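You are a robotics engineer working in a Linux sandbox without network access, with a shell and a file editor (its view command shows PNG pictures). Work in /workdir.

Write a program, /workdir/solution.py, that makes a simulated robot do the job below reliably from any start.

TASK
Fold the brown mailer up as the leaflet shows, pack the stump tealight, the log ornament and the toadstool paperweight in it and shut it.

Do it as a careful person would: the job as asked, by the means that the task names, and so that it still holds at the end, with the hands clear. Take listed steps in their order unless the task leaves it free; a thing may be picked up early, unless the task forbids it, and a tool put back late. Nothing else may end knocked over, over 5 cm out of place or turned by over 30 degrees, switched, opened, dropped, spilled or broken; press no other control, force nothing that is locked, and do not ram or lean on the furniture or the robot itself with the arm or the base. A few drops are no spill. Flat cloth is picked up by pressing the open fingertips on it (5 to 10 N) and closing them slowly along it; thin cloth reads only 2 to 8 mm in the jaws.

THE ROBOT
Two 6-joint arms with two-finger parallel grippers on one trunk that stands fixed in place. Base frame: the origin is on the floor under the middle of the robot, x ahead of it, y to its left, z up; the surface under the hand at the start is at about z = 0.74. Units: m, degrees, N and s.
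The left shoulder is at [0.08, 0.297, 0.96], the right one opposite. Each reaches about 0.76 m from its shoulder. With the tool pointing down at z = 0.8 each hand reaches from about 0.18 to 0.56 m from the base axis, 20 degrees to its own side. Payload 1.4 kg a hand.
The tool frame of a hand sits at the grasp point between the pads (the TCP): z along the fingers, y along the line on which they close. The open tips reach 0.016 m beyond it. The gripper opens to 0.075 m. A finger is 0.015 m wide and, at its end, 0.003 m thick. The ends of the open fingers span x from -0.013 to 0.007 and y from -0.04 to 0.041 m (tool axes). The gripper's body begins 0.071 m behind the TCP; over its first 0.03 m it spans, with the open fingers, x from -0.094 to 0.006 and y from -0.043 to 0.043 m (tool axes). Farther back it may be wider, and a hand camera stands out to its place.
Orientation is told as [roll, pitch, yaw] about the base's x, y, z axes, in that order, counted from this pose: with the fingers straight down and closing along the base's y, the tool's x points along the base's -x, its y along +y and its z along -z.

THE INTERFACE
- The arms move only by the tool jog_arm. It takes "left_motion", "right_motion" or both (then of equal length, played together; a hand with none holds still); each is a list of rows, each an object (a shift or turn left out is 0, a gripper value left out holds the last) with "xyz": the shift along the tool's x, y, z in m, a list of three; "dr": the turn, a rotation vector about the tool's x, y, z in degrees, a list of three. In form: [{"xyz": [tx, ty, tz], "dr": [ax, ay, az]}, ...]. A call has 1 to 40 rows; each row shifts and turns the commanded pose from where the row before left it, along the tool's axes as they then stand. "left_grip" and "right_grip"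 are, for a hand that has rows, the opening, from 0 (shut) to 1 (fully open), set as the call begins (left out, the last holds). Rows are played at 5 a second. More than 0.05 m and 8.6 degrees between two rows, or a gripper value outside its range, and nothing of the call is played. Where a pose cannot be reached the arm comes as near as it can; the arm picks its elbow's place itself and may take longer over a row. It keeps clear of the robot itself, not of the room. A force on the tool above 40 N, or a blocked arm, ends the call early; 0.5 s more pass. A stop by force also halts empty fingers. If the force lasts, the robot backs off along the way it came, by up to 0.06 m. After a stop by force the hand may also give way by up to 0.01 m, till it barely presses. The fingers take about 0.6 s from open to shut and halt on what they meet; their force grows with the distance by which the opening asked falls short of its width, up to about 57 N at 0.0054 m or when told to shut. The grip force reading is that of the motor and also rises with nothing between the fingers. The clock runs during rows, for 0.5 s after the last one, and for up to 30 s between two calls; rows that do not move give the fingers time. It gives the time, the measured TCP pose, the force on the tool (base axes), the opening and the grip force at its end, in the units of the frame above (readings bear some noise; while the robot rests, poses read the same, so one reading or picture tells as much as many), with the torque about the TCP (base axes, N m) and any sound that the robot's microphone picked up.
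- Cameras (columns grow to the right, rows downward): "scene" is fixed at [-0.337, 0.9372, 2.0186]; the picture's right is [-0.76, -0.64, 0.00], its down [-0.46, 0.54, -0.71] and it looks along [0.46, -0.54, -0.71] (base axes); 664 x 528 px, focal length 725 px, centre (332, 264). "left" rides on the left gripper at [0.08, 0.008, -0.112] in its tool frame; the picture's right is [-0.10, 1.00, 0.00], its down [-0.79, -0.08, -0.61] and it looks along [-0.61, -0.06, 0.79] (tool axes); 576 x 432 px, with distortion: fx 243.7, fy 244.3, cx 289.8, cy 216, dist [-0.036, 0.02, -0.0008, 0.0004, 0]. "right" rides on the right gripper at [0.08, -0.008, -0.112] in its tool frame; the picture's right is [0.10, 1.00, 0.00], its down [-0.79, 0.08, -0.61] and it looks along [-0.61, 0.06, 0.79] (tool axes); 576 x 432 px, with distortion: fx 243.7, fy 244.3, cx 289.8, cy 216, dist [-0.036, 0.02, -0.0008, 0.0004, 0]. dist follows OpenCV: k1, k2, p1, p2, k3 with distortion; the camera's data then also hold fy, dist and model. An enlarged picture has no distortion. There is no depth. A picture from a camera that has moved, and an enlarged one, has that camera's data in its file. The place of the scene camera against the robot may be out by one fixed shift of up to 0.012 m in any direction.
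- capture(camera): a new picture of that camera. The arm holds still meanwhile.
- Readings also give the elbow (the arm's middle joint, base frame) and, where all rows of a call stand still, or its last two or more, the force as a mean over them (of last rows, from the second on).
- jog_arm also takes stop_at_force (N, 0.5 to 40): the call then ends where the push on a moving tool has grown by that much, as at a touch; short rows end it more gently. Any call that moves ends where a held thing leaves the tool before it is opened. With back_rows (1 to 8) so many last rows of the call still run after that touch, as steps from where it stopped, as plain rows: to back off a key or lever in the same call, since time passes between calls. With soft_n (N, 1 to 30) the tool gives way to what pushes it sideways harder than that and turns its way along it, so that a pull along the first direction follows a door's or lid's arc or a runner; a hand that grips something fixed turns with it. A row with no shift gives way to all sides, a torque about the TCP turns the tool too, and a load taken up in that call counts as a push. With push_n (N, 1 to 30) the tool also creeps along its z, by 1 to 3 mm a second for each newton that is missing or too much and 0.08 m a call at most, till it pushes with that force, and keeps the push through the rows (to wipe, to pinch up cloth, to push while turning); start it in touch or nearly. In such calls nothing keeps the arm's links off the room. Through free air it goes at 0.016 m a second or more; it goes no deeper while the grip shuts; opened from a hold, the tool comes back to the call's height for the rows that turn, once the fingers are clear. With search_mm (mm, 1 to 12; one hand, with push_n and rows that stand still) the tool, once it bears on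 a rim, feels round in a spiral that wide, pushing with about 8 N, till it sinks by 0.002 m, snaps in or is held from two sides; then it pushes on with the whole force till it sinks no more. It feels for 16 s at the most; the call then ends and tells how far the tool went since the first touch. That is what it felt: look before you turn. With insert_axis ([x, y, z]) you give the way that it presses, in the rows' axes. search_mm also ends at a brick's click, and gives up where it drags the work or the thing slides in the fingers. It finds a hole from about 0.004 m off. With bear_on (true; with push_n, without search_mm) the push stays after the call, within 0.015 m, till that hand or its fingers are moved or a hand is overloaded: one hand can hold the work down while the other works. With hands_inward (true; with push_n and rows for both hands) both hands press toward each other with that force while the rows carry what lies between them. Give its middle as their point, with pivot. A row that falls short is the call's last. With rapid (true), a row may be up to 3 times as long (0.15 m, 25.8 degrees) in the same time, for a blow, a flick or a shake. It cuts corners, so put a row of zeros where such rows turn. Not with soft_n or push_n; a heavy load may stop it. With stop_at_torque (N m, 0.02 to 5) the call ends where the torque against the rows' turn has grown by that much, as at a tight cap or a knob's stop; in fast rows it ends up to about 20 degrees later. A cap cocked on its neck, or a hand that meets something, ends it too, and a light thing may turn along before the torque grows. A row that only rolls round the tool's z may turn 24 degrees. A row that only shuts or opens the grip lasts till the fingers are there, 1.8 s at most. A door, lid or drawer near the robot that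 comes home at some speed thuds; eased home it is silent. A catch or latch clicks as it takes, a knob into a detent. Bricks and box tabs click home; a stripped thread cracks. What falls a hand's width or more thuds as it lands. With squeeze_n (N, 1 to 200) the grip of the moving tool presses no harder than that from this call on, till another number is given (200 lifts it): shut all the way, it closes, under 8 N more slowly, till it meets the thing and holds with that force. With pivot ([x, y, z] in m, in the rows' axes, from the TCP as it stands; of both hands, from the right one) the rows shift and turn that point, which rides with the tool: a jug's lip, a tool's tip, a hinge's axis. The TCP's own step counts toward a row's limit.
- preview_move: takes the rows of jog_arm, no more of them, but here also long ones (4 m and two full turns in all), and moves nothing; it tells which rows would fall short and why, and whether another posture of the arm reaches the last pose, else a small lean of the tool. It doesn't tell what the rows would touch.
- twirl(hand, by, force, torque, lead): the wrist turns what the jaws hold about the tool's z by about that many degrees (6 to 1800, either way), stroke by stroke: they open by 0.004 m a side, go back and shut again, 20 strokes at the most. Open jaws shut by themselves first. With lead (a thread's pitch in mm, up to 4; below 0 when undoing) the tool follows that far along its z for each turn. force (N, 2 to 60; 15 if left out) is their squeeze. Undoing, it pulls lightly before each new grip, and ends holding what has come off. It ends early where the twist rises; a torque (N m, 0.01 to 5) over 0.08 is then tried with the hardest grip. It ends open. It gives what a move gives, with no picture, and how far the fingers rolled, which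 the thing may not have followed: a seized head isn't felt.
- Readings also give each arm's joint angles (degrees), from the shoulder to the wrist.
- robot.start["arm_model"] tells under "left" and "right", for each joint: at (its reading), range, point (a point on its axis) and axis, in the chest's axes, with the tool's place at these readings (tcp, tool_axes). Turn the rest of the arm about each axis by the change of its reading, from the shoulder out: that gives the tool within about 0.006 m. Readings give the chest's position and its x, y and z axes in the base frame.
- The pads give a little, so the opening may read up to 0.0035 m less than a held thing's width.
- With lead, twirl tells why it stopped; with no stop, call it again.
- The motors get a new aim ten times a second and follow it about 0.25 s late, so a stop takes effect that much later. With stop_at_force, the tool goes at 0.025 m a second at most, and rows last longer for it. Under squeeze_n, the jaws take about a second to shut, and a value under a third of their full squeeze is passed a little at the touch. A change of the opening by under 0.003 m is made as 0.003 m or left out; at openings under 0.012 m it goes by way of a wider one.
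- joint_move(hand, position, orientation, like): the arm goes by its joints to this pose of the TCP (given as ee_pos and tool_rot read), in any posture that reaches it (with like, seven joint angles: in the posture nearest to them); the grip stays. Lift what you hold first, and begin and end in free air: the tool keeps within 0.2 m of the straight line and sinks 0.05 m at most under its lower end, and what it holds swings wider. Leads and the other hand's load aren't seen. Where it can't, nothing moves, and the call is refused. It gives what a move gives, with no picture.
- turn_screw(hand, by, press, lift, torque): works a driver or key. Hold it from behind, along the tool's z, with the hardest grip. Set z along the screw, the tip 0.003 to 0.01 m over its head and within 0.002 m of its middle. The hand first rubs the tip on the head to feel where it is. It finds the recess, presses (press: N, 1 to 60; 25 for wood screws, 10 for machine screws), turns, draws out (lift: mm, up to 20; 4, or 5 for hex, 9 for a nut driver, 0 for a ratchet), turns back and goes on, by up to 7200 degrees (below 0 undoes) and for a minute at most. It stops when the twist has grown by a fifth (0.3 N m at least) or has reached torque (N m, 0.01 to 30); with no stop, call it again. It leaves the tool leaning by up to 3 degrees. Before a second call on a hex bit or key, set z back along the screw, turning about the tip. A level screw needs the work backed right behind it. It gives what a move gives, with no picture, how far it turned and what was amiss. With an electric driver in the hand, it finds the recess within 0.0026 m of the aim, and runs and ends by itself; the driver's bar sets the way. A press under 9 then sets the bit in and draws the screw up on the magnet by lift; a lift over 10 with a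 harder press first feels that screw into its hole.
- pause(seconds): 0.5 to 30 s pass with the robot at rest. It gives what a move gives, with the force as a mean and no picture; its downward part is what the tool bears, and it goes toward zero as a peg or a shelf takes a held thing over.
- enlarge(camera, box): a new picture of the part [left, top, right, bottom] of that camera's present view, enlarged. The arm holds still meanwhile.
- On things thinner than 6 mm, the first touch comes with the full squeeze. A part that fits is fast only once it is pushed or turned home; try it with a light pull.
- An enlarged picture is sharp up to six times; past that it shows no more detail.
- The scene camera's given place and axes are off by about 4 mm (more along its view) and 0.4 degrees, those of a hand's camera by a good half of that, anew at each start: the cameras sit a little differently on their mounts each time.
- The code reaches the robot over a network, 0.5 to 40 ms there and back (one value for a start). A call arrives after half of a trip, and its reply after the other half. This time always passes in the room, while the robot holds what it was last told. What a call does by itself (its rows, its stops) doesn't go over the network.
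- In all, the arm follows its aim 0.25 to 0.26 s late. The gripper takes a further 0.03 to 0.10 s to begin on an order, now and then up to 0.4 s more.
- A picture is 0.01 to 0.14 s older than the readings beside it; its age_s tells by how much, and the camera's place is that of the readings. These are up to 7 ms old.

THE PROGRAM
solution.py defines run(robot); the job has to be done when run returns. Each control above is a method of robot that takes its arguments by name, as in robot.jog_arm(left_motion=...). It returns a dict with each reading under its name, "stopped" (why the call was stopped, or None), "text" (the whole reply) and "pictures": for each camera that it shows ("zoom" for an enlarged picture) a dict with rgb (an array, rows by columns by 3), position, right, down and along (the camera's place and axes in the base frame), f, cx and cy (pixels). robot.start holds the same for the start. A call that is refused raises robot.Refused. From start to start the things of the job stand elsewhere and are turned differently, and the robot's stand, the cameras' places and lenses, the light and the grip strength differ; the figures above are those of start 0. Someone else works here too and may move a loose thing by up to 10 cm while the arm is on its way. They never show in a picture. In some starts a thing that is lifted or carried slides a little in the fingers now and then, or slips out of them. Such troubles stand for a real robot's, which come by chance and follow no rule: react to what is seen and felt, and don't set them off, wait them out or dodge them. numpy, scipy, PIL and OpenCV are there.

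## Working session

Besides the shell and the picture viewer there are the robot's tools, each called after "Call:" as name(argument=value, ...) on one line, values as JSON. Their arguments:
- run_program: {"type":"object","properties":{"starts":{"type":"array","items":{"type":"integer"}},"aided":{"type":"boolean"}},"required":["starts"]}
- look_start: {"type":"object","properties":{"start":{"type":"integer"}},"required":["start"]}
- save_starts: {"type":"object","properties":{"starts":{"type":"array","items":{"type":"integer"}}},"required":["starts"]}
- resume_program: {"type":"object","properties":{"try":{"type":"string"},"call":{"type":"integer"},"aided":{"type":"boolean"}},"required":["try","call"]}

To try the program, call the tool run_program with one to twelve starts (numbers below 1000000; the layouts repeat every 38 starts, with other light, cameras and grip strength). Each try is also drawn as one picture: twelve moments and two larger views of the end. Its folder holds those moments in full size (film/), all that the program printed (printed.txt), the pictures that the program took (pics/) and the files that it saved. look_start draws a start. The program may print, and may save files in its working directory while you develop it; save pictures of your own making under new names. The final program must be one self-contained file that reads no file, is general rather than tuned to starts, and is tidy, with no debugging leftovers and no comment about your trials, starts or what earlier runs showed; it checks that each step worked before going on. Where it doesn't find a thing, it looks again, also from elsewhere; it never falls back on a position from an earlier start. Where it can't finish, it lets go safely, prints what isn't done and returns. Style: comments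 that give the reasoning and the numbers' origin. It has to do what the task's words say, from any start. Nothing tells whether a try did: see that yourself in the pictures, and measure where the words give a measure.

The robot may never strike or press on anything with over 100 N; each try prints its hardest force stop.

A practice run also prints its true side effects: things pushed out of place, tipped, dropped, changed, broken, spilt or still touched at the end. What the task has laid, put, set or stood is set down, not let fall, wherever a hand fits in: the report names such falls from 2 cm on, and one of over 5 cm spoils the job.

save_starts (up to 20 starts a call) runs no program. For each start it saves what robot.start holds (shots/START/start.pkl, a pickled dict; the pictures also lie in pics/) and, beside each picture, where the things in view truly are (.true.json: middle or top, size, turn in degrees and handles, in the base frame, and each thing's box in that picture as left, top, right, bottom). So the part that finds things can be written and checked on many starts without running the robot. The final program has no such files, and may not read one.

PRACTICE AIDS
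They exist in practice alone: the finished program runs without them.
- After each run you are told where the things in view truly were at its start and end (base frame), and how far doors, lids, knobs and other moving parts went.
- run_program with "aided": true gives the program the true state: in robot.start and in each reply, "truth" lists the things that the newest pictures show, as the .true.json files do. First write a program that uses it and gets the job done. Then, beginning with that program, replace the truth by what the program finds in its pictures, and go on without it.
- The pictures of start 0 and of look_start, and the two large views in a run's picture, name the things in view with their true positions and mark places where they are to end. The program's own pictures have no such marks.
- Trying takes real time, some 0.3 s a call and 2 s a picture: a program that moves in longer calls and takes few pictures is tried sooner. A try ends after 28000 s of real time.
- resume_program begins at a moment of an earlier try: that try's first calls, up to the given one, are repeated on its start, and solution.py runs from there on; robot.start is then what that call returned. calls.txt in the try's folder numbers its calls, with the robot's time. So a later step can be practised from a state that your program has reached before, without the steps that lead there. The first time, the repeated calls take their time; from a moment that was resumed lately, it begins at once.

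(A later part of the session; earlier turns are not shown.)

```bash
cd /workdir && cat src/d_motion.py src/e_job.py
```

```text
# ---------------------------------------------------------------------- motion

class Failed(Exception):
    """A step that could not be done."""


# Degrees by which each joint gives way to 1 N m, servo and structure together.
GIVE = np.array([.7, .75, .7, 4.3, 4.5, 5.5])
# Points of the hand in the tool frame. The tips touch a surface about 2 mm before their nominal 16.
TIP = np.array([0., 0., 18.])


def pressing(hand, pose, point, force):
    """The command under which the soft arm stands at pose while this point of the tool exerts force."""
    p, R = pose
    solution = joints(hand, p, R)
    if solution is None:
        return pose
    contact = p + R @ point
    for give, pivot, axis in list(zip(GIVE, *solution[1:]))[::-1]:
        Q = turn(axis * give * (axis @ cross(contact - pivot, force)) / 1000)
        p, R = pivot + Q @ (p - pivot), Q @ R
    return p, R


class Rig:
    """The robot, commanded in true poses."""

    def __init__(self, robot):
        self.robot, self.reply = robot, robot.start
        self.belief = Belief()
        self.scene0 = robot.start.get('pictures', {}).get('scene')
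        self.rng = np.random.default_rng(0)
        self.command = {hand: tool_reading(self.reply, hand) for hand in HANDS}    # the robot keeps this between calls
        self.goal = {hand: self.pose(hand) for hand in HANDS}
        self.trim = {hand: np.zeros(3) for hand in HANDS}

    def pose(self, hand):
        return self.belief.true_pose(hand, *tool_reading(self.reply, hand))

    def force(self, hand):
        return np.array(self.reply.get(hand + '_mean force', self.reply[hand + '_contact_force']))

    def opening(self, hand):
        return self.reply[hand + '_width'] * 1000

    def move(self, paths, step=40, swing=8, grip=None, rest=0, **options):
        """Take the hands through their lists of poses, in step with each other. step and swing are the
        mm and degrees of a row, which lasts 0.2 s; grip gives openings in mm. False if it was stopped."""
        grip = grip or {}
        hands = [hand for hand in HANDS if hand in paths or hand in grip]
        dense = {hand: [self.goal[hand]] for hand in hands}
        for k in range(max([len(path) for path in paths.values()], default=0)):
            legs = {hand: (dense[hand][-1], paths[hand][k] if k < len(paths.get(hand, ())) else dense[hand][-1])
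                    for hand in hands}
            count = max(max(np.linalg.norm(b[0] - a[0]) / step, np.linalg.norm(turn_vector(a[1].T @ b[1])) / swing)
                        for a, b in legs.values())
            count = max(1, int(np.ceil(count - .01)))
            for hand, (a, b) in legs.items():
                dense[hand] += [blend(a, b, (i + 1) / count) for i in range(count)]
        rows = {}
        for hand in hands:
            rows[hand] = self.rows(hand, dense[hand], hand in paths) + [{'xyz': [0, 0, 0]}] * rest
            rows[hand] = rows[hand] or [{'xyz': [0, 0, 0]}]
        for first in range(0, len(rows[hands[0]]), 40):
            call = {hand + '_motion': rows[hand][first:first + 40] for hand in hands}
            call.update({hand + '_grip': width / 75 for hand, width in grip.items()})
            self.reply = self.robot.jog_arm(**call, **options)
            if self.reply['stopped'] or 'out of reach' in self.reply['text']:
                for hand in hands:
                    self.resync(hand)
                return False
        return True

    def rows(self, hand, poses, moving):
        """Rows through the poses after the first. What the belief has changed since the last call,
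        and with it the reading that belongs to the first pose, is spread over them."""
        if not moving:
            return [{'xyz': [0, 0, 0]}] * (len(poses) - 1)
        readings = [self.belief.read_pose(hand, p + self.trim[hand], R) for p, R in poses]
        p, R = self.command[hand]
        shift, twist = p - readings[0][0], turn_vector(R @ readings[0][1].T)
        rows = []
        for k, (q, Q) in enumerate(readings[1:], 1):
            left = max(0, 1 - k / min(len(poses) - 1, 6))
            q, Q = q + left * shift, turn(left * twist) @ Q
            move, spin = R.T @ (q - p), turn_vector(R.T @ Q)
            # A row may not exceed 50 mm or 8.6 degrees; what is cut off goes into the next.
            move, spin = move * min(1, 49 / (np.linalg.norm(move) + 1e-9)), spin * min(1, 8.55 / (np.linalg.norm(spin) + 1e-9))
            rows.append({'xyz': (move / 1000).tolist(), 'dr': spin.tolist()})
            p, R = p + R @ move, R @ turn(spin)
        self.command[hand], self.goal[hand] = (p, R), poses[-1]
        return rows

    def resync(self, hand):
        """After a stop, or a row that fell short, the robot's commanded pose is where the hand stands."""
        self.command[hand], self.goal[hand] = tool_reading(self.reply, hand), self.pose(hand)
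        self.trim[hand] = np.zeros(3)

    def steer(self, hand, pose, tip, force, tolerance=3., reach=30., tries=2, others=None, **options):
        """Bring a point of the tool to its place in pose while it exerts about this force. Friction in
        the joints and the creases leaves it up to 25 mm behind; it then aims that much farther, up to
        reach. Returns by how much it still misses."""
        (W, _), mirror = self.bench(), np.array([1, SIDE[hand], 1])
        tip, command = mirror * tip, pressing(hand, pose, mirror * tip, W @ (mirror * force))
        paths = {hand: [command], **(others or {})}
        for attempt in range(tries + 1):
            self.move(paths, **options)
            p, R = self.pose(hand)
            miss = pose[0] + pose[1] @ tip - p - R @ tip
            if np.linalg.norm(miss) < tolerance or attempt == tries:
                return np.linalg.norm(miss)
            self.trim[hand] = (self.trim[hand] + miss).clip(-reach, reach)
            paths, options = {hand: [command]}, {}

    def relax(self, *hands):
        """Drop what steer has added, over the first rows of the next move."""
        for hand in hands:
            self.trim[hand] = np.zeros(3)

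    def look(self, camera, box=None):
        if box is None:
            picture = self.robot.capture(camera=camera)['pictures'][camera]
        else:
            picture = self.robot.enlarge(camera=camera, box=box)['pictures']['zoom']
        return View(camera, picture, self.reply)

    def scene_box(self, centre, radius):
        """The part of the scene picture that holds a ball around centre."""
        view = View('scene', self.scene0, self.reply)
        c, R, _ = self.belief.camera(view, self.belief.x)
        local = (centre - c) @ R
        half = np.minimum(view.focal[0] * radius / local[2] * np.array([view.width / view.height, 1]), view.centre)
        middle = np.clip(view.pixels(local), half, 2 * view.centre - half)
        return [int(k) for k in (*(middle - half), *(middle + half))]

    def observe(self, view, jitter=1., need=.45):
        """Update the belief from a view, if that bears out enough of the outline. Returns that share."""
        belief = self.belief
        belief.reset(belief.at['jitter'], 0, jitter * np.array([.3, .3, .3, .07, .07, .07]) * (.2 if view.name == 'scene' else 1))
        x = lock_on(belief, view, belief.x.copy(), self.rng)
        fit = fit_outline(belief, view, x, (10, 7, 5, 4, 3, 3))
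        if fit is None:
            return 0
        x, P, outline, support = fit
        share = np.mean(support > .2)
        self.last_fit = outline, support, belief.x.copy(), x
        if share >= need:
            belief.x, belief.P = x, P
        return share

    def place(self, point, R=None):
        """A point, or a pose, of the mailer's frame in the base frame."""
        M, origin = self.belief.frame()
        point = M @ np.asarray(point, float) + origin
        return point if R is None else (point, M @ R)

    def bench(self):
        """The mailer's frame, turned by quarters to lie nearest to the base frame."""
        M, origin = self.belief.frame()
        return M @ rz(-90 * round(self.belief.x[self.belief.at['mailer']][2] / 90)), origin

    def at(self, hand, ahead, out, z, yaw=0, lean=0, roll=0, tip=TIP, force=None):
        """A pose at the mailer, told alike for both hands: ahead is away from the robot and out toward
        the hand's own side. yaw turns the fins inward, roll swings the tips inward. tip is the point of
        the tool that goes to the place, its y outward; force (ahead, out, up) is what it exerts there."""
        W, origin = self.bench()
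        mirror = np.array([1, SIDE[hand], 1])
        R = W @ attitude(-SIDE[hand] * yaw, lean, -SIDE[hand] * roll)
        pose = origin + W @ (mirror * (ahead, out, z)) - R @ (mirror * tip), R
        return pose if force is None else pressing(hand, pose, mirror * tip, W @ (mirror * force))

    def spot(self, hand, tip=TIP):
        """Where a point of the tool is, as (ahead, out, z)."""
        (W, origin), (p, R) = self.bench(), self.pose(hand)
        mirror = np.array([1, SIDE[hand], 1])
        return mirror * (W.T @ (p + R @ (mirror * tip) - origin))


# --------------------------------------------------------------------- the job

PAD = np.array([0, 12.5, 17.5])
OTHER = {'left': 'right', 'right': 'left'}


def lifted(pose, height):
    return pose[0] + height * UP, pose[1]


class Job(Rig):
    edge = 200.
    lane = 0

    def stand_by(self, *hands, height=170, out=230):
        """Up, then aside, with the camera on the mailer."""
        self.move({hand: [lifted(self.goal[hand], max(0, TABLE + 110 - self.goal[hand][0][2])),
                          self.at(hand, -30, out, height, 60, 0, 0)] for hand in hands})

    # ---------------------------------------------------------- moving the blank

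    def route(self, start, target):
        """Places (x, y, yaw) from start to target, 20 mm or 6 degrees apart."""
        count = int(max(np.linalg.norm(target[:2] - start[:2]) / 20, abs(target[2] - start[2]) / 6)) + 1
        return np.linspace(start, target, count + 1)

    def drag_paths(self, route):
        """For each hand the path of a spot on the card, such that both can follow the route farthest."""
        spots = np.array([(u, v, CARD) for u in (-60, 0, 60) for v in (-85, 0, 85, 165, 240)]
                         + [(s * u, v, CARD) for s in (1, -1) for u, v in ((122, 0), (188, 0), (112, 82), (112, -82))], float)
        paths = np.array([[rz(yaw) @ spot + (x, y, TABLE) for x, y, yaw in route] for spot in spots])
        room = {hand: np.array([[min(joint_margin(hand, *self.dragging(hand, p)), p[0] - max(self.edge + 25, 240)) for p in path]
                                for path in paths]) for hand in HANDS}
        best = (0, None)
        for i, left in enumerate(paths):
            for j, right in enumerate(paths):
                slack = np.min([room['left'][i], room['right'][j], left[:, 1] - right[:, 1] - 70], 0)
                count = np.argmin(np.r_[slack > 5, False])
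                apart = np.linalg.norm(spots[i] - spots[j])
                if count and apart > 160:
                    score = count + min(slack[:count].min(), 30) / 60 + min(apart, 280) / 600
                    if score > best[0]:
                        best = score, {'left': left[:count], 'right': right[:count]}
        return best[1]

    @staticmethod
    def dragging(hand, point, force=np.zeros(3)):
        R = attitude(0, 15, -25 * SIDE[hand])
        return pressing(hand, (point - R @ TIP, R), TIP, force)

    def slide_blank(self, target):
        """Pressed fingertips grip the card better than the table does, so it follows them."""
        belief = self.belief
        for _ in range(5):
            place = belief.x[belief.at['mailer']]
            if np.linalg.norm(target[:2] - place[:2]) < 15 and abs(target[2] - place[2]) < 5:
                return
            route = self.route(place, target)
            paths = self.drag_paths(route)

            def both(index, heights, load=0):
                return {hand: [self.dragging(hand, path[index] + z * UP, -load * UP) for z in heights] for hand, path in paths.items()}
            self.move(both(0, (70, 14)), grip={hand: 0 for hand in HANDS})
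            self.move(both(0, (2,)), step=6)
            self.move(both(0, (2,), 3), step=6)
            self.move({hand: [self.dragging(hand, p, 3 * (.6 * unit(p - before) - UP)) for before, p in zip(path, path[1:])]
                       for hand, path in paths.items()}, step=20, rest=1)
            self.move(both(-1, (8, 90)))
            belief.reset(belief.at['mailer'], route[len(paths['left']) - 1], [15, 15, 8])
            self.stand_by(*HANDS)
            self.observe(self.look('scene', self.scene_box(self.place((0, 70, 0)), 230)))
            for hand in HANDS:
                self.observe(self.look(hand))

    # ------------------------------------------------------------------ folding

    def anchor(self, hand, out, opening=60, lean=30, ahead=0, load=15, push=0):
        """Press two open fingertips on the card, the hand leaning away from the other one."""
        self.move({hand: [self.at(hand, ahead, out, 90, 90, lean), self.at(hand, ahead, out, 14, 90, lean)]}, grip={hand: opening})
        self.move({hand: [self.at(hand, ahead, out, 3, 90, lean), self.at(hand, ahead, out, 5, 90, lean, force=(0, -push, -load))]}, step=7, swing=3)

    def unanchor(self, hand, out, lean=30, ahead=0):
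        self.move({hand: [self.at(hand, ahead, out, 12, 90, lean), self.at(hand, ahead, out + 25, 90, 90, lean)]})

    def pad(self, hand, out, z, roll, force=None):
        """The pose that puts the inner corner of the outer fingertip, open by 25 mm, at (out, z)."""
        return self.at(hand, self.lane, out, z, 0, 0, roll, PAD, force and (0, *force))

    def pick_edge(self, hand, edge, length):
        """Raise a flap that lies flat. The rubber pad is pushed against its cut edge and takes it up by friction."""
        self.move({hand: [self.pad(hand, edge + 20, 60, 20), self.pad(hand, edge + 7, 12, 20)]}, grip={hand: 25})
        self.move({hand: [self.pad(hand, edge + 7, 1, 20, (0, -2))]}, step=5)
        self.move({hand: [self.pad(hand, edge, 1, 20, (-push, -down)) for push, down in ((3, 4), (6, 4), (7, 3), (7, 2), (7, 1))]}, step=8)
        self.move({hand: [self.pad(hand, edge - length * (1 - cos(a)), 1 + length * sin(a), 20 + .5 * a, (-push, 0))
                          for a, push in ((0, 7), (2, 7), (4, 7), (7, 7), (11, 6), (16, 6), (22, 5), (28, 4), (35, 4))]}, step=10)

    def on_panel(self, hand, crease, angle, radius, roll, force=0):
        """The pad's corner on the outer face of a panel that stands at angle on the crease."""
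        return self.pad(hand, crease + radius * cos(angle) + 1.5 * sin(angle), 1.5 + radius * sin(angle) - 1.5 * cos(angle),
                        roll, (-force * sin(angle), force * cos(angle)))
```

```bash
cd /workdir && cat dev/x0.py dev/y1.py
```

```text
# ---- development helpers
import builtins, pickle, time
np.set_printoptions(precision=1, suppress=True, linewidth=200)
_log = open('log.txt', 'w')
_states = open('states.pkl', 'wb') if _log.name == 'log.txt' else None
def log(*a): builtins.print(*a, file=_log, flush=True)
TN = {'front wall': 'front', 'back wall': 'back', 'lid': 'lid', 'tuck flap': 'tuck'}
for _a, _e in (('right', '+'), ('left', '-')):
    TN.update({_a + ' front ear': 'front ear' + _e, _a + ' back ear': 'back ear' + _e, _a + ' outer wall': 'outer' + _e, _a + ' wall top': 'top' + _e, _a + ' inner wall': 'inner' + _e, _a + ' wing': 'wing' + _e, _a + ' lid wing': 'wing' + _e})
def true_angles(r):
    return {TN.get(t['name'][13:], t['name']): t['now'] for t in r.get('truth', []) if 'now' in t}
def true_mailer(r):
    for t in r.get('truth', []):
        if t['name'] == 'brown mailer': return np.array([t['centre'][0] * 1000, t['centre'][1] * 1000, t['yaw'], t['tilt']])
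def short(d, lim=1.5): return ' '.join('%s%d' % (k.replace('front ear', 'fe').replace('back ear', 'be') + ':', round(v)) for k, v in d.items() if abs(v) > lim)
def ints(a): return '-' if a is None else '(' + ','.join('%d' % round(k) for k in a) + ')'
CAL = ((-40, 160, 130, 45, 0, 0), (30, 160, 70, 95, 0, -20), (-20, 140, 60, 80, 25, 15), (-50, 140, 70, 30, 25, -25), (-40, 90, 70, -15, 10, 25), (10, 130, 60, 5, -5, -5))
STATE = None
class Spy:
    def __init__(s, robot): s.robot = robot; s.n = 0; s.start = robot.start; s.Refused = robot.Refused
    def __getattr__(s, name):
        def call(**kw):
            r = getattr(s.robot, name)(**kw); s.n += 1; s.last = r
            odd = [l for l in r['text'].split('\n') if l and not l.startswith(('time', 'left_', 'right_', 'chest', 'stops so far', 'left joints allow', 'right joints allow'))]
            if odd and name not in ('capture', 'enlarge'): log('   #%d' % s.n, name, len(kw.get('left_motion', kw.get('right_motion', ()))), ' | '.join(odd)[:300])
            return r
        return call
class Lab(Job):
    n = 0; tag = ''
    def __init__(s, robot):
        super().__init__(Spy(robot))
        if STATE: s.restore()
    def state(s):
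        return pickle.dumps({**{k: v for k, v in s.__dict__.items() if k not in ('robot', 'reply', 'last_fit', 'belief')}, 'call': s.robot.n, 'belief': s.belief.__dict__, 'scene0': {**s.scene0, 'rgb': np.broadcast_to(np.uint8(0), s.scene0['rgb'].shape).shape}})
    def mark(s, name):
        log('MARK', name, s.robot.n); open('mark_%s.pkl' % name, 'wb').write(s.state())
    def restore(s):
        import zlib, base64
        d = pickle.loads(zlib.decompress(base64.b64decode(STATE))); s.belief.__dict__.update(d.pop('belief')); s.robot.n = d.pop('call'); s.__dict__.update(d)
        if isinstance(s.scene0['rgb'], tuple): s.scene0['rgb'] = np.zeros(s.scene0['rgb'], np.uint8)
    def move(s, paths, *a, **kw):
        for h, w in paths.items():
            m = min(joint_margin(h, *p) for p in w)
            if m < 2: log('   MARGIN', h, round(m), [None if joints(h, *p) is None else ints(joints(h, *p)[0]) for p in w if joint_margin(h, *p) == m][:1])
        pickle.dump((s.robot.n, s.state()), _states); _states.flush()
        ok = super().move(paths, *a, **kw)
        import sys
        f = sys._getframe(1); f = f.f_back if f.f_code.co_name == 'steer' else f
        s.say(f.f_code.co_name + ':%d' % s.robot.n, paths)
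        return ok
    def say(s, tag, hands=()):
        r = s.reply; o = ['%.0fs' % r['time'], tag]; W, og = s.bench()
        for h in hands:
            m = np.array([1, SIDE[h], 1]); p, R = s.goal[h]
            o += [h[0].upper(), ints(m * (W.T @ (p + R @ TIP - og))) + '>' + ints(s.spot(h)), 'F' + ints(-m * (W.T @ s.force(h))), 'w%.0f' % s.opening(h)]
        log(*o, '|', short(true_angles(r)), ints(true_mailer(r)))
    def shot(s, u=0, v=0, z=20, radius=130):
        return s.look('scene', s.scene_box(s.place((u, v, z)), radius))
    def observe(s, view, *a, **kw):
        s.keep(view); x0 = s.belief.x.copy(); sh = super().observe(view, *a, **kw); b = s.belief; tr = true_angles(s.robot.last)
        log('   see', s.robot.n, view.name, '%.2f' % sh, 'moved', (b.x - x0)[b.at['mailer']], 'err', short({k: v - tr[k] for k, v in b.angles().items() if k in tr}, 2.5))
        return sh
    def keep(s, view, tag=''):
        pickle.dump(dict(view={k: v for k, v in view.__dict__.items() if k not in ('warmth', 'hue')}, x=s.belief.x, P=s.belief.P, reply={k: v for k, v in s.robot.last.items() if k != 'pictures'}, tag=tag), open('view%03d.pkl' % s.robot.n, 'wb'))
    def cheat(s, spread=2):
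        for k, v in true_angles(s.reply).items():
            if k in CREASES: s.belief.reset(s.belief.index(k), v, spread if abs(v) > 1 else .3)
    def calibrate(s):
        b = s.belief
        s.move({h: [(np.array([300, 400 * SIDE[h], 950.]), attitude(-20 * SIDE[h]))] for h in HANDS}, grip={'left': 0, 'right': 0})
        view = s.look('scene'); p, sc = find_blank(b, view)
        b.reset(b.at['mailer'], p, [12, 12, 2]); log('blank', np.array(p), sc, s.observe(view), s.observe(s.shot(0, 70, 0, 230)), true_mailer(s.reply))
        c = s.place((0, 50, 0)); c[:2] = c[:2].clip([390, -40], [420, 50])
        for dx, dy, z, yaw, lean, roll in CAL:
            s.move({h: [(c + [dx, dy * SIDE[h], z], attitude(-yaw * SIDE[h], lean, -roll * SIDE[h]))] for h in HANDS})
            for h in HANDS: s.observe(s.look(h))
        log('mailer', b.x[b.at['mailer']], true_mailer(s.reply))
def run(robot):
  s = robot if isinstance(robot, Job) else Lab(robot); b = s.belief
  try:
    know(s, lid=33); tuck_in(s, R); unpin(s, L); s.shot(0, 0, 50, 120); s.mark('shut')
    s.robot.pause(seconds=5); s.say('end')
  except Failed: log('FAILED')
```

```bash
cd /workdir && cat dev/y0.py
```

```text
TCP = np.zeros(3); L, R = HANDS
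def truth(s, name, r=None):
    for t in (r or s.robot.start)['truth']:
        if t['name'].startswith(name): return np.array(t['centre']) * 1000, t['yaw']
def shift_item(s, h, p, q, yaw=0):
    A = attitude(yaw); P = lambda xy, z: (np.array([*xy[:2], TABLE + z]) - A @ TIP, A)
    s.move({h: [P(p, 90), P(p, 35)]}, grip={h: 75}); s.move({h: [P(p, 4)]}, step=10)
    s.move({}, grip={h: 0}, rest=5, squeeze_n=15); log('item width', s.opening(h))
    s.move({h: [P(p, 14), P(q, 14)]}); s.move({h: [P(q, 3)]}, step=5); s.move({}, grip={h: 75}, rest=2); s.move({h: [P(q, 90)]})
def polar(s, h, crease, a, r, roll, tip=TIP, axial=0, normal=0, off=0, lean=0):
    return s.at(h, s.lane, crease + r * cos(a) + off * sin(a), 1.5 + r * sin(a) - off * cos(a), 0, lean, roll, tip, (0, -axial * cos(a) - normal * sin(a), normal * cos(a) - axial * sin(a)))
def engage(s, h, E, push, roll=20):
    s.move({h: [s.pad(h, E + 20, 50, roll), s.pad(h, E + 7, 12, roll)]}, grip={h: 25})
    s.move({h: [s.pad(h, E + 7, 1, roll, (0, -2))]}, step=5)
    s.move({h: [s.pad(h, E, 1, roll, (-p, -d)) for p, d in ((3, 4), (6, 4), (push, 3), (push, 1))]}, step=8)
def moment(s, h): log('      M', s.reply[h + '_moment'])
def tilt_base(s):
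    s.lane = -28
    s.anchor(R, 72, ahead=-28, load=22, push=5)
    engage(s, L, 112, 10)
    s.move({L: [polar(s, L, -54, a, 165, 20, PAD, 10, min(1.5, a / 6)) for a in (1, 4, 10, 20, 32, 45, 56)]}, step=45)
    s.move({L: [polar(s, L, -54, a, 165, 20, PAD, f) for a, f in ((45, 5), (35, 3), (27, 0))] + [polar(s, L, -54, 27, 190, 30, PAD)]}, step=20)
def crease_front(s, a):
    s.move({L: [polar(s, L, -54, a, 205, 62, TCP)]}, grip={L: 40}); s.look(L)
    s.move({L: [polar(s, L, -54, a, 153, 62, TCP)]}, step=20)
    s.move({}, grip={L: 0}, rest=5, squeeze_n=30); s.say('pinched', [L])
    s.unanchor(R, 72, ahead=-28)
    s.move({L: [s.at(L, s.lane, 54 + 45 * cos(w), 1.5 + 45 * sin(w), 0, 0, 90 - w, TCP, (0, 0, -4)) for w in (30, 40, 52)]}, step=10)
    s.move({L: [polar(s, L, 54, 28, 45, 62, TCP)]}, step=10)
    s.move({}, grip={L: 25}, rest=2)
    s.move({L: [polar(s, L, 54, 28, 95, 62, TCP)]})
def hold(s, h, out, roll, load=22, push=0, high=70):
    s.move({h: [s.at(h, s.lane, out, high, 0, 0, roll), s.at(h, s.lane, out, 18, 0, 0, roll)]}, grip={h: 0})
    s.move({h: [s.at(h, s.lane, out, 3, 0, 0, roll), s.at(h, s.lane, out, 5, 0, 0, roll, force=(0, -push, -load))]}, step=7, swing=3)
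def know(s, **angles):
    for k, v in angles.items(): s.belief.reset(s.belief.index(k.replace('_', ' ')), v, 6)
def end(h): return '+' if h == R else '-'
def back_wall(s):
    s.lane = 0
    s.move({L: [s.at(L, 0, 120, 90, 0, 0, 45)]})
    hold(s, L, 32, 54, push=1)
    s.move({R: [s.at(R, 0, 150, 150, 45, 15, 20), s.at(R, 0, 310, 110, 0, 0, 45), s.at(R, 0, 295, 25, 0, 0, 45), s.at(R, 0, 250, 12, 0, 0, 45)]}, grip={R: 0})
    s.move({R: [polar(s, R, 54, a, r, 45, off=3, normal=150 / r) for a, r in ((15, 195), (30, 195), (45, 195), (60, 195), (75, 190), (85, 150), (90, 100), (92, 45))]}, step=25)
    s.move({R: [polar(s, R, 54, a, 42, 45, off=3, normal=4.5) for a in (105, 125)]}, step=12)
    for a, f in ((140, 7), (150, 10), (160, 13), (168, 15)): s.move({R: [polar(s, R, 54, a, 46, 35, off=3, normal=f)]}, step=10)
    s.shot(0, 0, 80, 220)
    s.move({R: [polar(s, R, 54, a, 45, 45, off=3) for a in (145, 125, 105, 85, 70)] + [s.at(R, 0, 140, 60, 0, 0, 45)]}, step=15); know(s, back=78)
    s.move({L: [s.at(L, 0, 30, 12, 0, 0, 50), s.at(L, 0, 100, 60, 0, 0, 48), s.at(L, -30, 150, 60, 0, 0, 48)]})
def front_wall(s):
    s.move({R: [s.at(R, 0, 170, 245, 0, 25, 35), s.at(R, 30, -10, 245, 0, 35, 20), s.at(R, 30, -15, 170, 0, 25, 0), s.at(R, 30, 10, 60, 0, 20, 0), s.at(R, 30, 20, 18, 0, 20, 0)]})
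    s.move({R: [s.at(R, 30, 20, 3, 0, 20, 0), s.at(R, 30, 20, 5, 0, 20, 0, force=(0, -1, -22))]}, step=7, swing=3)
    s.lane = -30
    s.move({L: [s.at(L, s.lane, 125, 10, 0, 0, 48), s.at(L, s.lane, 99, 7, 0, 0, 48)]}, step=20)
    s.move({L: [polar(s, L, 54, a, r, 55, off=3, normal=4.5) for a, r in ((15, 42), (30, 44), (45, 48), (60, 52), (75, 54), (90, 54), (110, 52), (125, 50))]}, step=12)
    for a, f in ((140, 7), (150, 10), (160, 13), (168, 15)): s.move({L: [polar(s, L, 54, a, 48, 45, off=3, normal=f)]}, step=10)
    s.shot(0, 0, 30, 220)
    s.move({L: [polar(s, L, 54, a, 45, 45, off=3) for a in (145, 125, 105, 85, 70)] + [s.at(L, 0, 140, 80, 0, 0, 40), s.at(L, 0, 300, 170, 0, 10, 30)]}, step=15); know(s, front=78)
    s.move({R: [s.at(R, 30, 18, 20, 0, 20, 0), s.at(R, 30, -20, 80, 0, 20, 0)]})
def quarter(s, target):
    b = s.belief; start = b.x[b.at['mailer']].copy()
    s.move({R: [s.at(R, 30, -62, 80, 0, 15, 0)]}, grip={R: 40})
    s.move({R: [s.at(R, 30, -60, 30, 0, 15, 0), s.at(R, 30, -54, 30, 0, 15, 0)]}, step=15)
    s.move({}, grip={R: 0}, rest=5, squeeze_n=30); s.say('pinched', [R])
    M, o = b.frame(); p, Q = s.goal[R]; p, Q = M.T @ (p - o), M.T @ Q
    def held(x, y, yaw, z=0): return rz(yaw) @ p + (x, y, TABLE + z), rz(yaw) @ Q
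    s.move({R: [held(*k, 6) for k in s.route(start, target)] + [held(*target)]}, step=25, swing=6)
    s.move({}, grip={R: 30}, rest=2); b.reset(b.at['mailer'], target, [8, 8, 3])
    s.move({R: [lifted(s.goal[R], 70)]})
def survey(s):
    s.move({h: [s.at(h, -40, 200, 150, 50, 10, 0)] for h in HANDS})
    s.observe(s.look('scene', s.scene_box(s.place((0, 20, 60)), 230)))
    for h in HANDS: s.observe(s.look(h))
def ear(s, h, sign):
    name = 'back' if sign > 0 else 'front'; wall = s.belief.angles()[name]; e0 = s.belief.angles()[name + ' ear' + end(h)]
    def pose(e, f=0, r=40, dz=0, lean=0, gap=6):
        att = [np.interp(e, (0, 45, 90, 130, 165), k) for k in (((0, 0, 0, 0, 0), (5, 5, 25, 40, 45), (45, 50, 45, 38, 33)) if sign > 0 else ((0, 0, -25, -30, -35), (5, 5, 0, -10, -15), (45, 50, 48, 45, 42)))]
        w = min(90, wall + np.interp(e, (0, 20, 70, 110), (0, 12, 8, 0)))
        def world(out, up, inward): return np.array([sign * (up * cos(w) - inward * sin(w)), out, up * sin(w) + inward * cos(w)])
        push = world(-sin(e), 0, cos(e))
        return s.at(h, *((sign * 54, 89.8, 1.5 + dz) + world(r * cos(e), 17, r * sin(e)) - gap * push), *np.add(att, (0, lean, 0)), force=f * push)
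    g = 20 if sign > 0 else 38
    s.move({h: [pose(e0, 0, 75, 70, 20 * (sign > 0), g), pose(e0, 0, 60, 25, 0, g), pose(e0, 0, 42, 10, 0, g)]}, grip={h: 0})
    for es in ((e0, 5, 20, 40, 60, 80), (100, 120, 140, 155, 165)):
        s.move({h: [pose(e, 2.5) for e in es]}, step=12)
    s.move({h: [pose(e) for e in (140, 110, 80, 60)] + [pose(60, 0, 60, 60, 10, 25)]}, step=15)
    know(s, **{('back ear' if sign > 0 else 'front ear') + end(h): 88})
def planar(s, h):
    p, R = s.pose(h); return p, np.degrees(np.arctan2(R[1, 1], R[0, 1]))
def clamp(s, h, load=18):
    b = s.belief; a = -54 - 40 * cos(b.angles()['front'])
    P = lambda z, a=-54, out=45: s.at(h, a, out, z, 90, 35, 0)
    s.move({h: [s.at(h, a, 150, 125, 70, 25, 0), P(95, a, 60)]}, grip={h: 40}); s.move({h: [P(27, a), P(27)]}, step=25)
    s.move({}, grip={h: 0}, rest=5, squeeze_n=45); know(s, front=90)
    s.grip_pose = s.goal[h]; s.holder = h
    brace(s, 0, load)
def brace(s, push, load=18):
    h = s.holder; W, _ = s.bench()
    s.move({h: [pressing(h, s.grip_pose, TIP, W @ (0, -SIDE[h] * push, -load))]}, step=15, swing=4)
def unclamp(s):
    h = s.holder; brace(s, 0, 0)
    s.move({}, grip={h: 30}, rest=2); know(s, front=85)
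    s.move({h: [s.at(h, -54, 60, 95, 90, 35, 0), s.at(h, -50, 170, 140, 70, 20, 0)]})
def ears(s, h):
    ear(s, h, 1); ear(s, h, -1)
def on_flap(s, h, o, t, roll, tip=TIP, f=0, gap=3, r=40):
    d = lambda a: np.array([cos(a), sin(a)]); psi = o + t
    out, z = (93.3, 1.5) + 59 * d(o) + 6.7 * d(o + .6 * t) + r * d(psi) - gap * d(psi + 90)
    return s.at(h, 0, out, z, 0, min(30, o / 2.5), roll, tip, (0, *(f * d(psi + 90))))
def raise_side(s, h, pushes=(9, 12, 12, 15)):
    s.lane = 0
    for push in pushes:
        s.move({h: [s.at(h, 0, 225, 110, 0, 0, 20)]})
        engage(s, h, 216.5, push)
        s.move({h: [s.pad(h, 154 + 61 * cos(a), 1.5 + 60 * sin(a), 20, (-f * push / 9, 0)) for a, f in ((2, 9), (8, 9), (20, 9), (35, 8), (48, 6), (60, 5), (70, 4))]}, step=20)
        s.move({h: [s.pad(h, 195, 50, 20), s.pad(h, 225, 55, 20), s.pad(h, 250, 85, 30)]}, step=20)
        if need(s, 18, 'top' + end(h), 'inner' + end(h)): break
    else: raise Failed
    s.move({h: [s.at(h, 0, 245, 20, 0, 0, 50), s.at(h, 0, 200, 10, 0, 0, 50)]}, grip={h: 0}, step=20)
    s.move({h: [on_flap(s, h, o, t, 50, f=1.2) for o, t in ((0, 25), (15, 35), (30, 38), (45, 38), (60, 38), (75, 38), (92, 38))]}, step=20)
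    s.move({h: [on_flap(s, h, o, 25, 50) for o in (80, 60, 45, 35)] + [s.at(h, 0, 220, 70, 0, 15, 55), s.at(h, -20, 225, 140, 0, 15, 30)]}, step=25)
    know(s, **{'outer' + end(h): 44, 'top' + end(h): 15, 'inner' + end(h): 12})
def upright(s, h):
    P = lambda a, out, z=108: s.at(h, a, out, z, 0, 20, 45)
    s.move({h: [P(20, 190, 135), P(130, 175, 115), P(130, 105)]}, grip={h: 0})
    s.move({h: [P(46, 105)]}, step=15)
    s.move({h: [P(85, 105), P(85, 175, 125), P(20, 190, 135)]}, step=25); know(s, back=84)
def crease_top(s, h, o0=40, t0=30):
    s.move({h: [s.at(h, 0, 225, 115, 0, 15, 50), on_flap(s, h, o0, t0, 55, gap=25, r=22), on_flap(s, h, o0, t0, 55, gap=6, r=18)]}, grip={h: 0})
    s.move({h: [on_flap(s, h, o, t, 55, f=f, r=18) for o, t, f in ((55, t0 + 3, 1), (72, t0 + 6, 2), (90, t0 + 12, 3))]}, step=15)
    P = lambda out, z, i, d: s.at(h, 0, out, z, 0, 30, 55, force=(0, -i, -d))
    for k in ((77, 76, 4, 4), (73, 68, 5, 9), (70, 60, 4, 15), (70, 57, 3, 22)): s.move({h: [P(*k)]}, step=15)
    s.move({h: [P(72, 68, 0, 0), P(100, 85, 0, 0), P(160, 85, 0, 0), s.at(h, 0, 215, 100, 0, 15, 55)]}, step=25)
def roll_side(s, h, o0=44, t0=70):
    K = np.array([0, -29, 17.5])
    s.move({h: [s.at(h, 0, 225, 110, 0, 15, 55), on_flap(s, h, o0, t0, 50, K, 0, 30)]}, grip={h: 58})
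    s.move({h: [on_flap(s, h, o, t, roll, K, f) for o, t, roll, f in ((o0, t0, 50, 0), (70, t0 + 5, 42, 1), (90, t0 + 12, 28, 2), (90, 100, 10, 3), (90, 115, 0, 3), (90, 130, 0, 3), (90, 145, 0, 3))]}, step=12)
    P = lambda z, o=0, d=0: s.at(h, 0, 95, z, 0, 30, -10, force=(0, o, -d))
    s.move({h: [P(18, 0, 2)]}, grip={h: 40}, rest=1)
    s.move({}, grip={h: 0}, rest=10, squeeze_n=20)
    brace(s, 4, 24)
    s.move({h: [P(16, 8, 3)]}, step=12)
    K = np.array([0, -13, 17.5]); Q = lambda z, o=0, d=0: s.at(h, 0, 85, z, 0, 30, -10, K, (0, o, -d))
    s.move({h: [Q(15, 8, 4)]}, grip={h: 26}, step=3, rest=2)
    for k in ((14, 10, 7), (13, 11, 10), (12, 11, 13)): s.move({h: [Q(*k)]}, step=10)
    s.move({h: [Q(14)]}, step=20); brace(s, 0, 18)
    s.move({h: [s.at(h, 0, 90, 18, 0, 30)]}, grip={h: 35})
    s.move({h: [s.at(h, -4, 91, 85, 0, 30)]}); s.move({}, grip={h: 0}, rest=2)
    s.move({h: [s.at(h, -4, 89, 64, 0, 30)]}, step=10); s.move({h: [s.at(h, -4, 89, 64, 0, 30, force=(0, 0, -20))]}, step=12)
    s.move({h: [s.at(h, -4, 89, 68, 0, 30), s.at(h, -15, 95, 100, 0, 30), s.at(h, -40, 190, 140, 30, 20, 10)]}, step=25)
    know(s, **{k + end(h): 90 for k in ('outer', 'top', 'inner', 'front ear', 'back ear')}, back=87)
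def need(s, least, *names):
    if not isinstance(s, Lab): return True
    s.shot(120 * (1 if names[0][-1] == '+' else -1), 0, 30, 60); t = true_angles(s.robot.last); log('   need', least, {k: t.get(k) for k in names}, short(t))
    return sum(t.get(k, least / len(names)) for k in names) >= least
def inside(s, h, load=22, push=0):
    P = lambda z, f=None: s.at(h, -8, 40, z, 0, 30, 12, force=f)
    s.move({h: [s.at(h, -15, 150, 150, 5, 25, 12), P(110), P(18)]}, grip={h: 0}); s.move({h: [P(4), P(6, (0, -push, -load))]}, step=12, swing=3)
def outside(s, h):
    s.move({h: [s.at(h, -8, 40, 10, 0, 30, 12)]}, step=20)
    s.move({h: [s.at(h, -12, 42, 100, 0, 30, 12), s.at(h, -25, 170, 135, 0, 25, 15)]})
def hinge(s):
    b = s.belief.angles()['back']; return 54 + 59 * cos(b), 1.5 + 59 * sin(b)
def wing(s, h):
    a0 = hinge(s)[0] + 1; N = np.array([0, -30.5, 16])
    P = lambda w, gap=3, r=36: s.at(h, a0 - r * sin(w) + gap * cos(w), 82.2 + r * cos(w) + gap * sin(w), 102, 90, 68, 0, N)
    s.move({h: [s.at(h, 20, 210, 125, 80, 50, 0), P(0, 22, 90), P(0, 22)]}, grip={h: 58})
    for w in (15, 45, 75, 105, 128): s.steer(h, P(w), N, (-3 * cos(w), -3 * sin(w), 0), 5, step=14)
    C = lambda out: s.at(h, a0 - 2, out, 102, 90, 68, 0)
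    s.relax(h); s.move({h: [C(52)]}, step=10)
    s.move({}, grip={h: 0}, rest=9, squeeze_n=15); log('   wing pinch', s.opening(h))
    s.move({}, grip={h: 58}, rest=2)
    s.move({h: [C(75), C(150), s.at(h, -20, 200, 135, 70, 35, 0)]}, step=20)
    know(s, **{'wing' + end(h): 92})
def d2(a): return np.array([-sin(a), cos(a)])
def on_tuck(s, l, t, r, gap=1.5):
    return np.array(hinge(s)) + 105 * d2(l) + r * d2(l + t) + gap * d2(l + t - 90)
def pin(s, h, load=22):
    P = lambda z, f=None: s.at(h, 0, 91, z, 0, 20, 42, force=f)
    s.move({h: [s.at(h, -10, 165, 130, 0, 20, 42), P(82)]}, grip={h: 0})
    s.steer(h, P(68), TIP, (0, 0, 0), 2, step=10)
    s.move({h: [P(61), P(63, (0, 0, -load))]}, step=7, swing=3)
def unpin(s, h):
    s.relax(h); s.move({h: [s.at(h, 0, 91, 66, 0, 20, 42)]}, step=12)
    s.move({h: [s.at(h, -10, 130, 105, 0, 20, 42)]})
def crease_tuck(s, h):
    def P(l, t, r=29, out=-20):
        a, z = on_tuck(s, l, t, r, 0); return s.at(h, a, out, z, 90, 40, -(l + t))
    l = s.belief.angles()['lid']
    s.move({h: [s.at(h, 30, 190, 215, 85, 50, 0), s.at(h, hinge(s)[0], 90, 225, 90, 45, 0), P(l, 0, 60)]}, grip={h: 45})
    s.move({h: [P(l, 0)]}, step=15); s.move({}, grip={h: 0}, rest=5, squeeze_n=40); log('   tuck pinch', s.opening(h))
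    back = lambda l: (3.7 * cos(l), 0, 3.7 * sin(l))
    s.move({h: [pressing(h, P(l, t), TIP, s.bench()[0] @ back(l)) for l, t in ((-3, 22), (-12, 52), (-25, 85), (-36, 110))]}, step=15)
    s.steer(h, P(-47, 131), TIP, back(-47), 4, step=12); know(s, lid=-47, tuck=131)
    s.relax(h); s.move({h: [P(-33, 100), P(-18, 72)]}, step=15); know(s, lid=-18, tuck=72)
    s.move({}, grip={h: 30}, rest=2)
    s.move({h: [P(-18, 70, 72, 10), s.at(h, 40, 25, 220, 90, 50, -25)]}, step=25)
HEEL = np.array([4, 0, 16.5])
def on_lid(s, h, l, lever, gap=3, moment=0):
    a, z = np.array(hinge(s)) + lever * d2(l) + gap * d2(l - 90); n = moment / lever * d2(l + 90)
    return s.at(h, a, 8, z, 90, 48, 0, HEEL), HEEL, (n[0], 0, n[1])
def loaded(s, h, pose, tip, force):
    m = np.array([1, SIDE[h], 1]); return pressing(h, pose, m * tip, s.bench()[0] @ (m * force))
def lower_lid(s, h):
    s.move({h: [s.at(h, 115, 20, 200, 90, 58, 0), s.at(h, 118, 12, 135, 90, 50, 0)]}, grip={h: 0})
    s.move({h: [loaded(s, h, *on_lid(s, h, l, lever, 4, 300)) for l, lever in ((-20, 75), (-5, 75), (10, 75), (25, 72), (42, 68), (54, 65))]}, step=15)
    s.steer(h, *on_lid(s, h, 65, 65, 3, 220), 3, step=10)
    s.relax(h); s.move({h: [on_lid(s, h, l, 65)[0] for l in (55, 40, 25)] + [s.at(h, 20, 10, 170, 90, 48, 0)]}, step=15); know(s, lid=33)
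def astride(s, h, l, t, r, d, force=(0, 0), lift=0):
    ridge = np.array(hinge(s)) + 105 * d2(l)
    near, far = ridge + r * d2(l + t) + 2 * d2(l + t - 90), ridge - d * d2(l) + 2.5 * d2(l - 90)
    span = far - near; a, z = (near + far) / 2
    return (s.at(h, a, 8, z + lift, 90, 48, -np.degrees(np.arctan2(span[1], span[0])), HEEL), HEEL, (force[0], 0, -force[1])), np.linalg.norm(span)
def tuck_in(s, h):
    l = s.belief.angles()['lid']
    s.move({h: [astride(s, h, l, 67, 42, 42, lift=k)[0][0] for k in (35, 4)]}, grip={h: 72}, step=20)
    for k in ((48, 67, 43, 41, (-1, 2)), (48, 85, 43, 45, (0, 2)), (48, 102, 42, 50, (1, 2)), (49, 118, 40, 55, (1, 2)), (59, 118, 40, 55, (0, 3)), (70, 118, 40, 55, (0, 3))):
        place, w = astride(s, h, *k); log('   want', k[:2], round(w))
        s.steer(h, *place, 2.5, reach=15, grip={h: w}, step=8)
        if k[:2] == (49, 118): s.mark('folded')
    s.mark('entered'); know(s, lid=73, tuck=106)
    F = HEEL + (0, 35, 0)
    def P(l, tilt, gap=2.5):
        a, z = np.array(hinge(s)) + 50 * d2(l) + gap * d2(l - 90); return s.at(h, a, 8, z, 90, 48, -tilt, F)
    s.relax(h); s.move({h: [loaded(s, h, P(l, tilt), F, (-1, 0, -f)) for l, tilt, f in ((72, 20, 6), (75, 5, 6), (82, 0, 8), (90, 0, 12))]}, grip={h: 70}, step=6, swing=6); know(s, lid=90, tuck=90)
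    s.move({h: [P(90, 0, 3), P(90, 0, 25), s.at(h, -20, 190, 150, 60, 30, 0)]}, step=15, rest=10)
```

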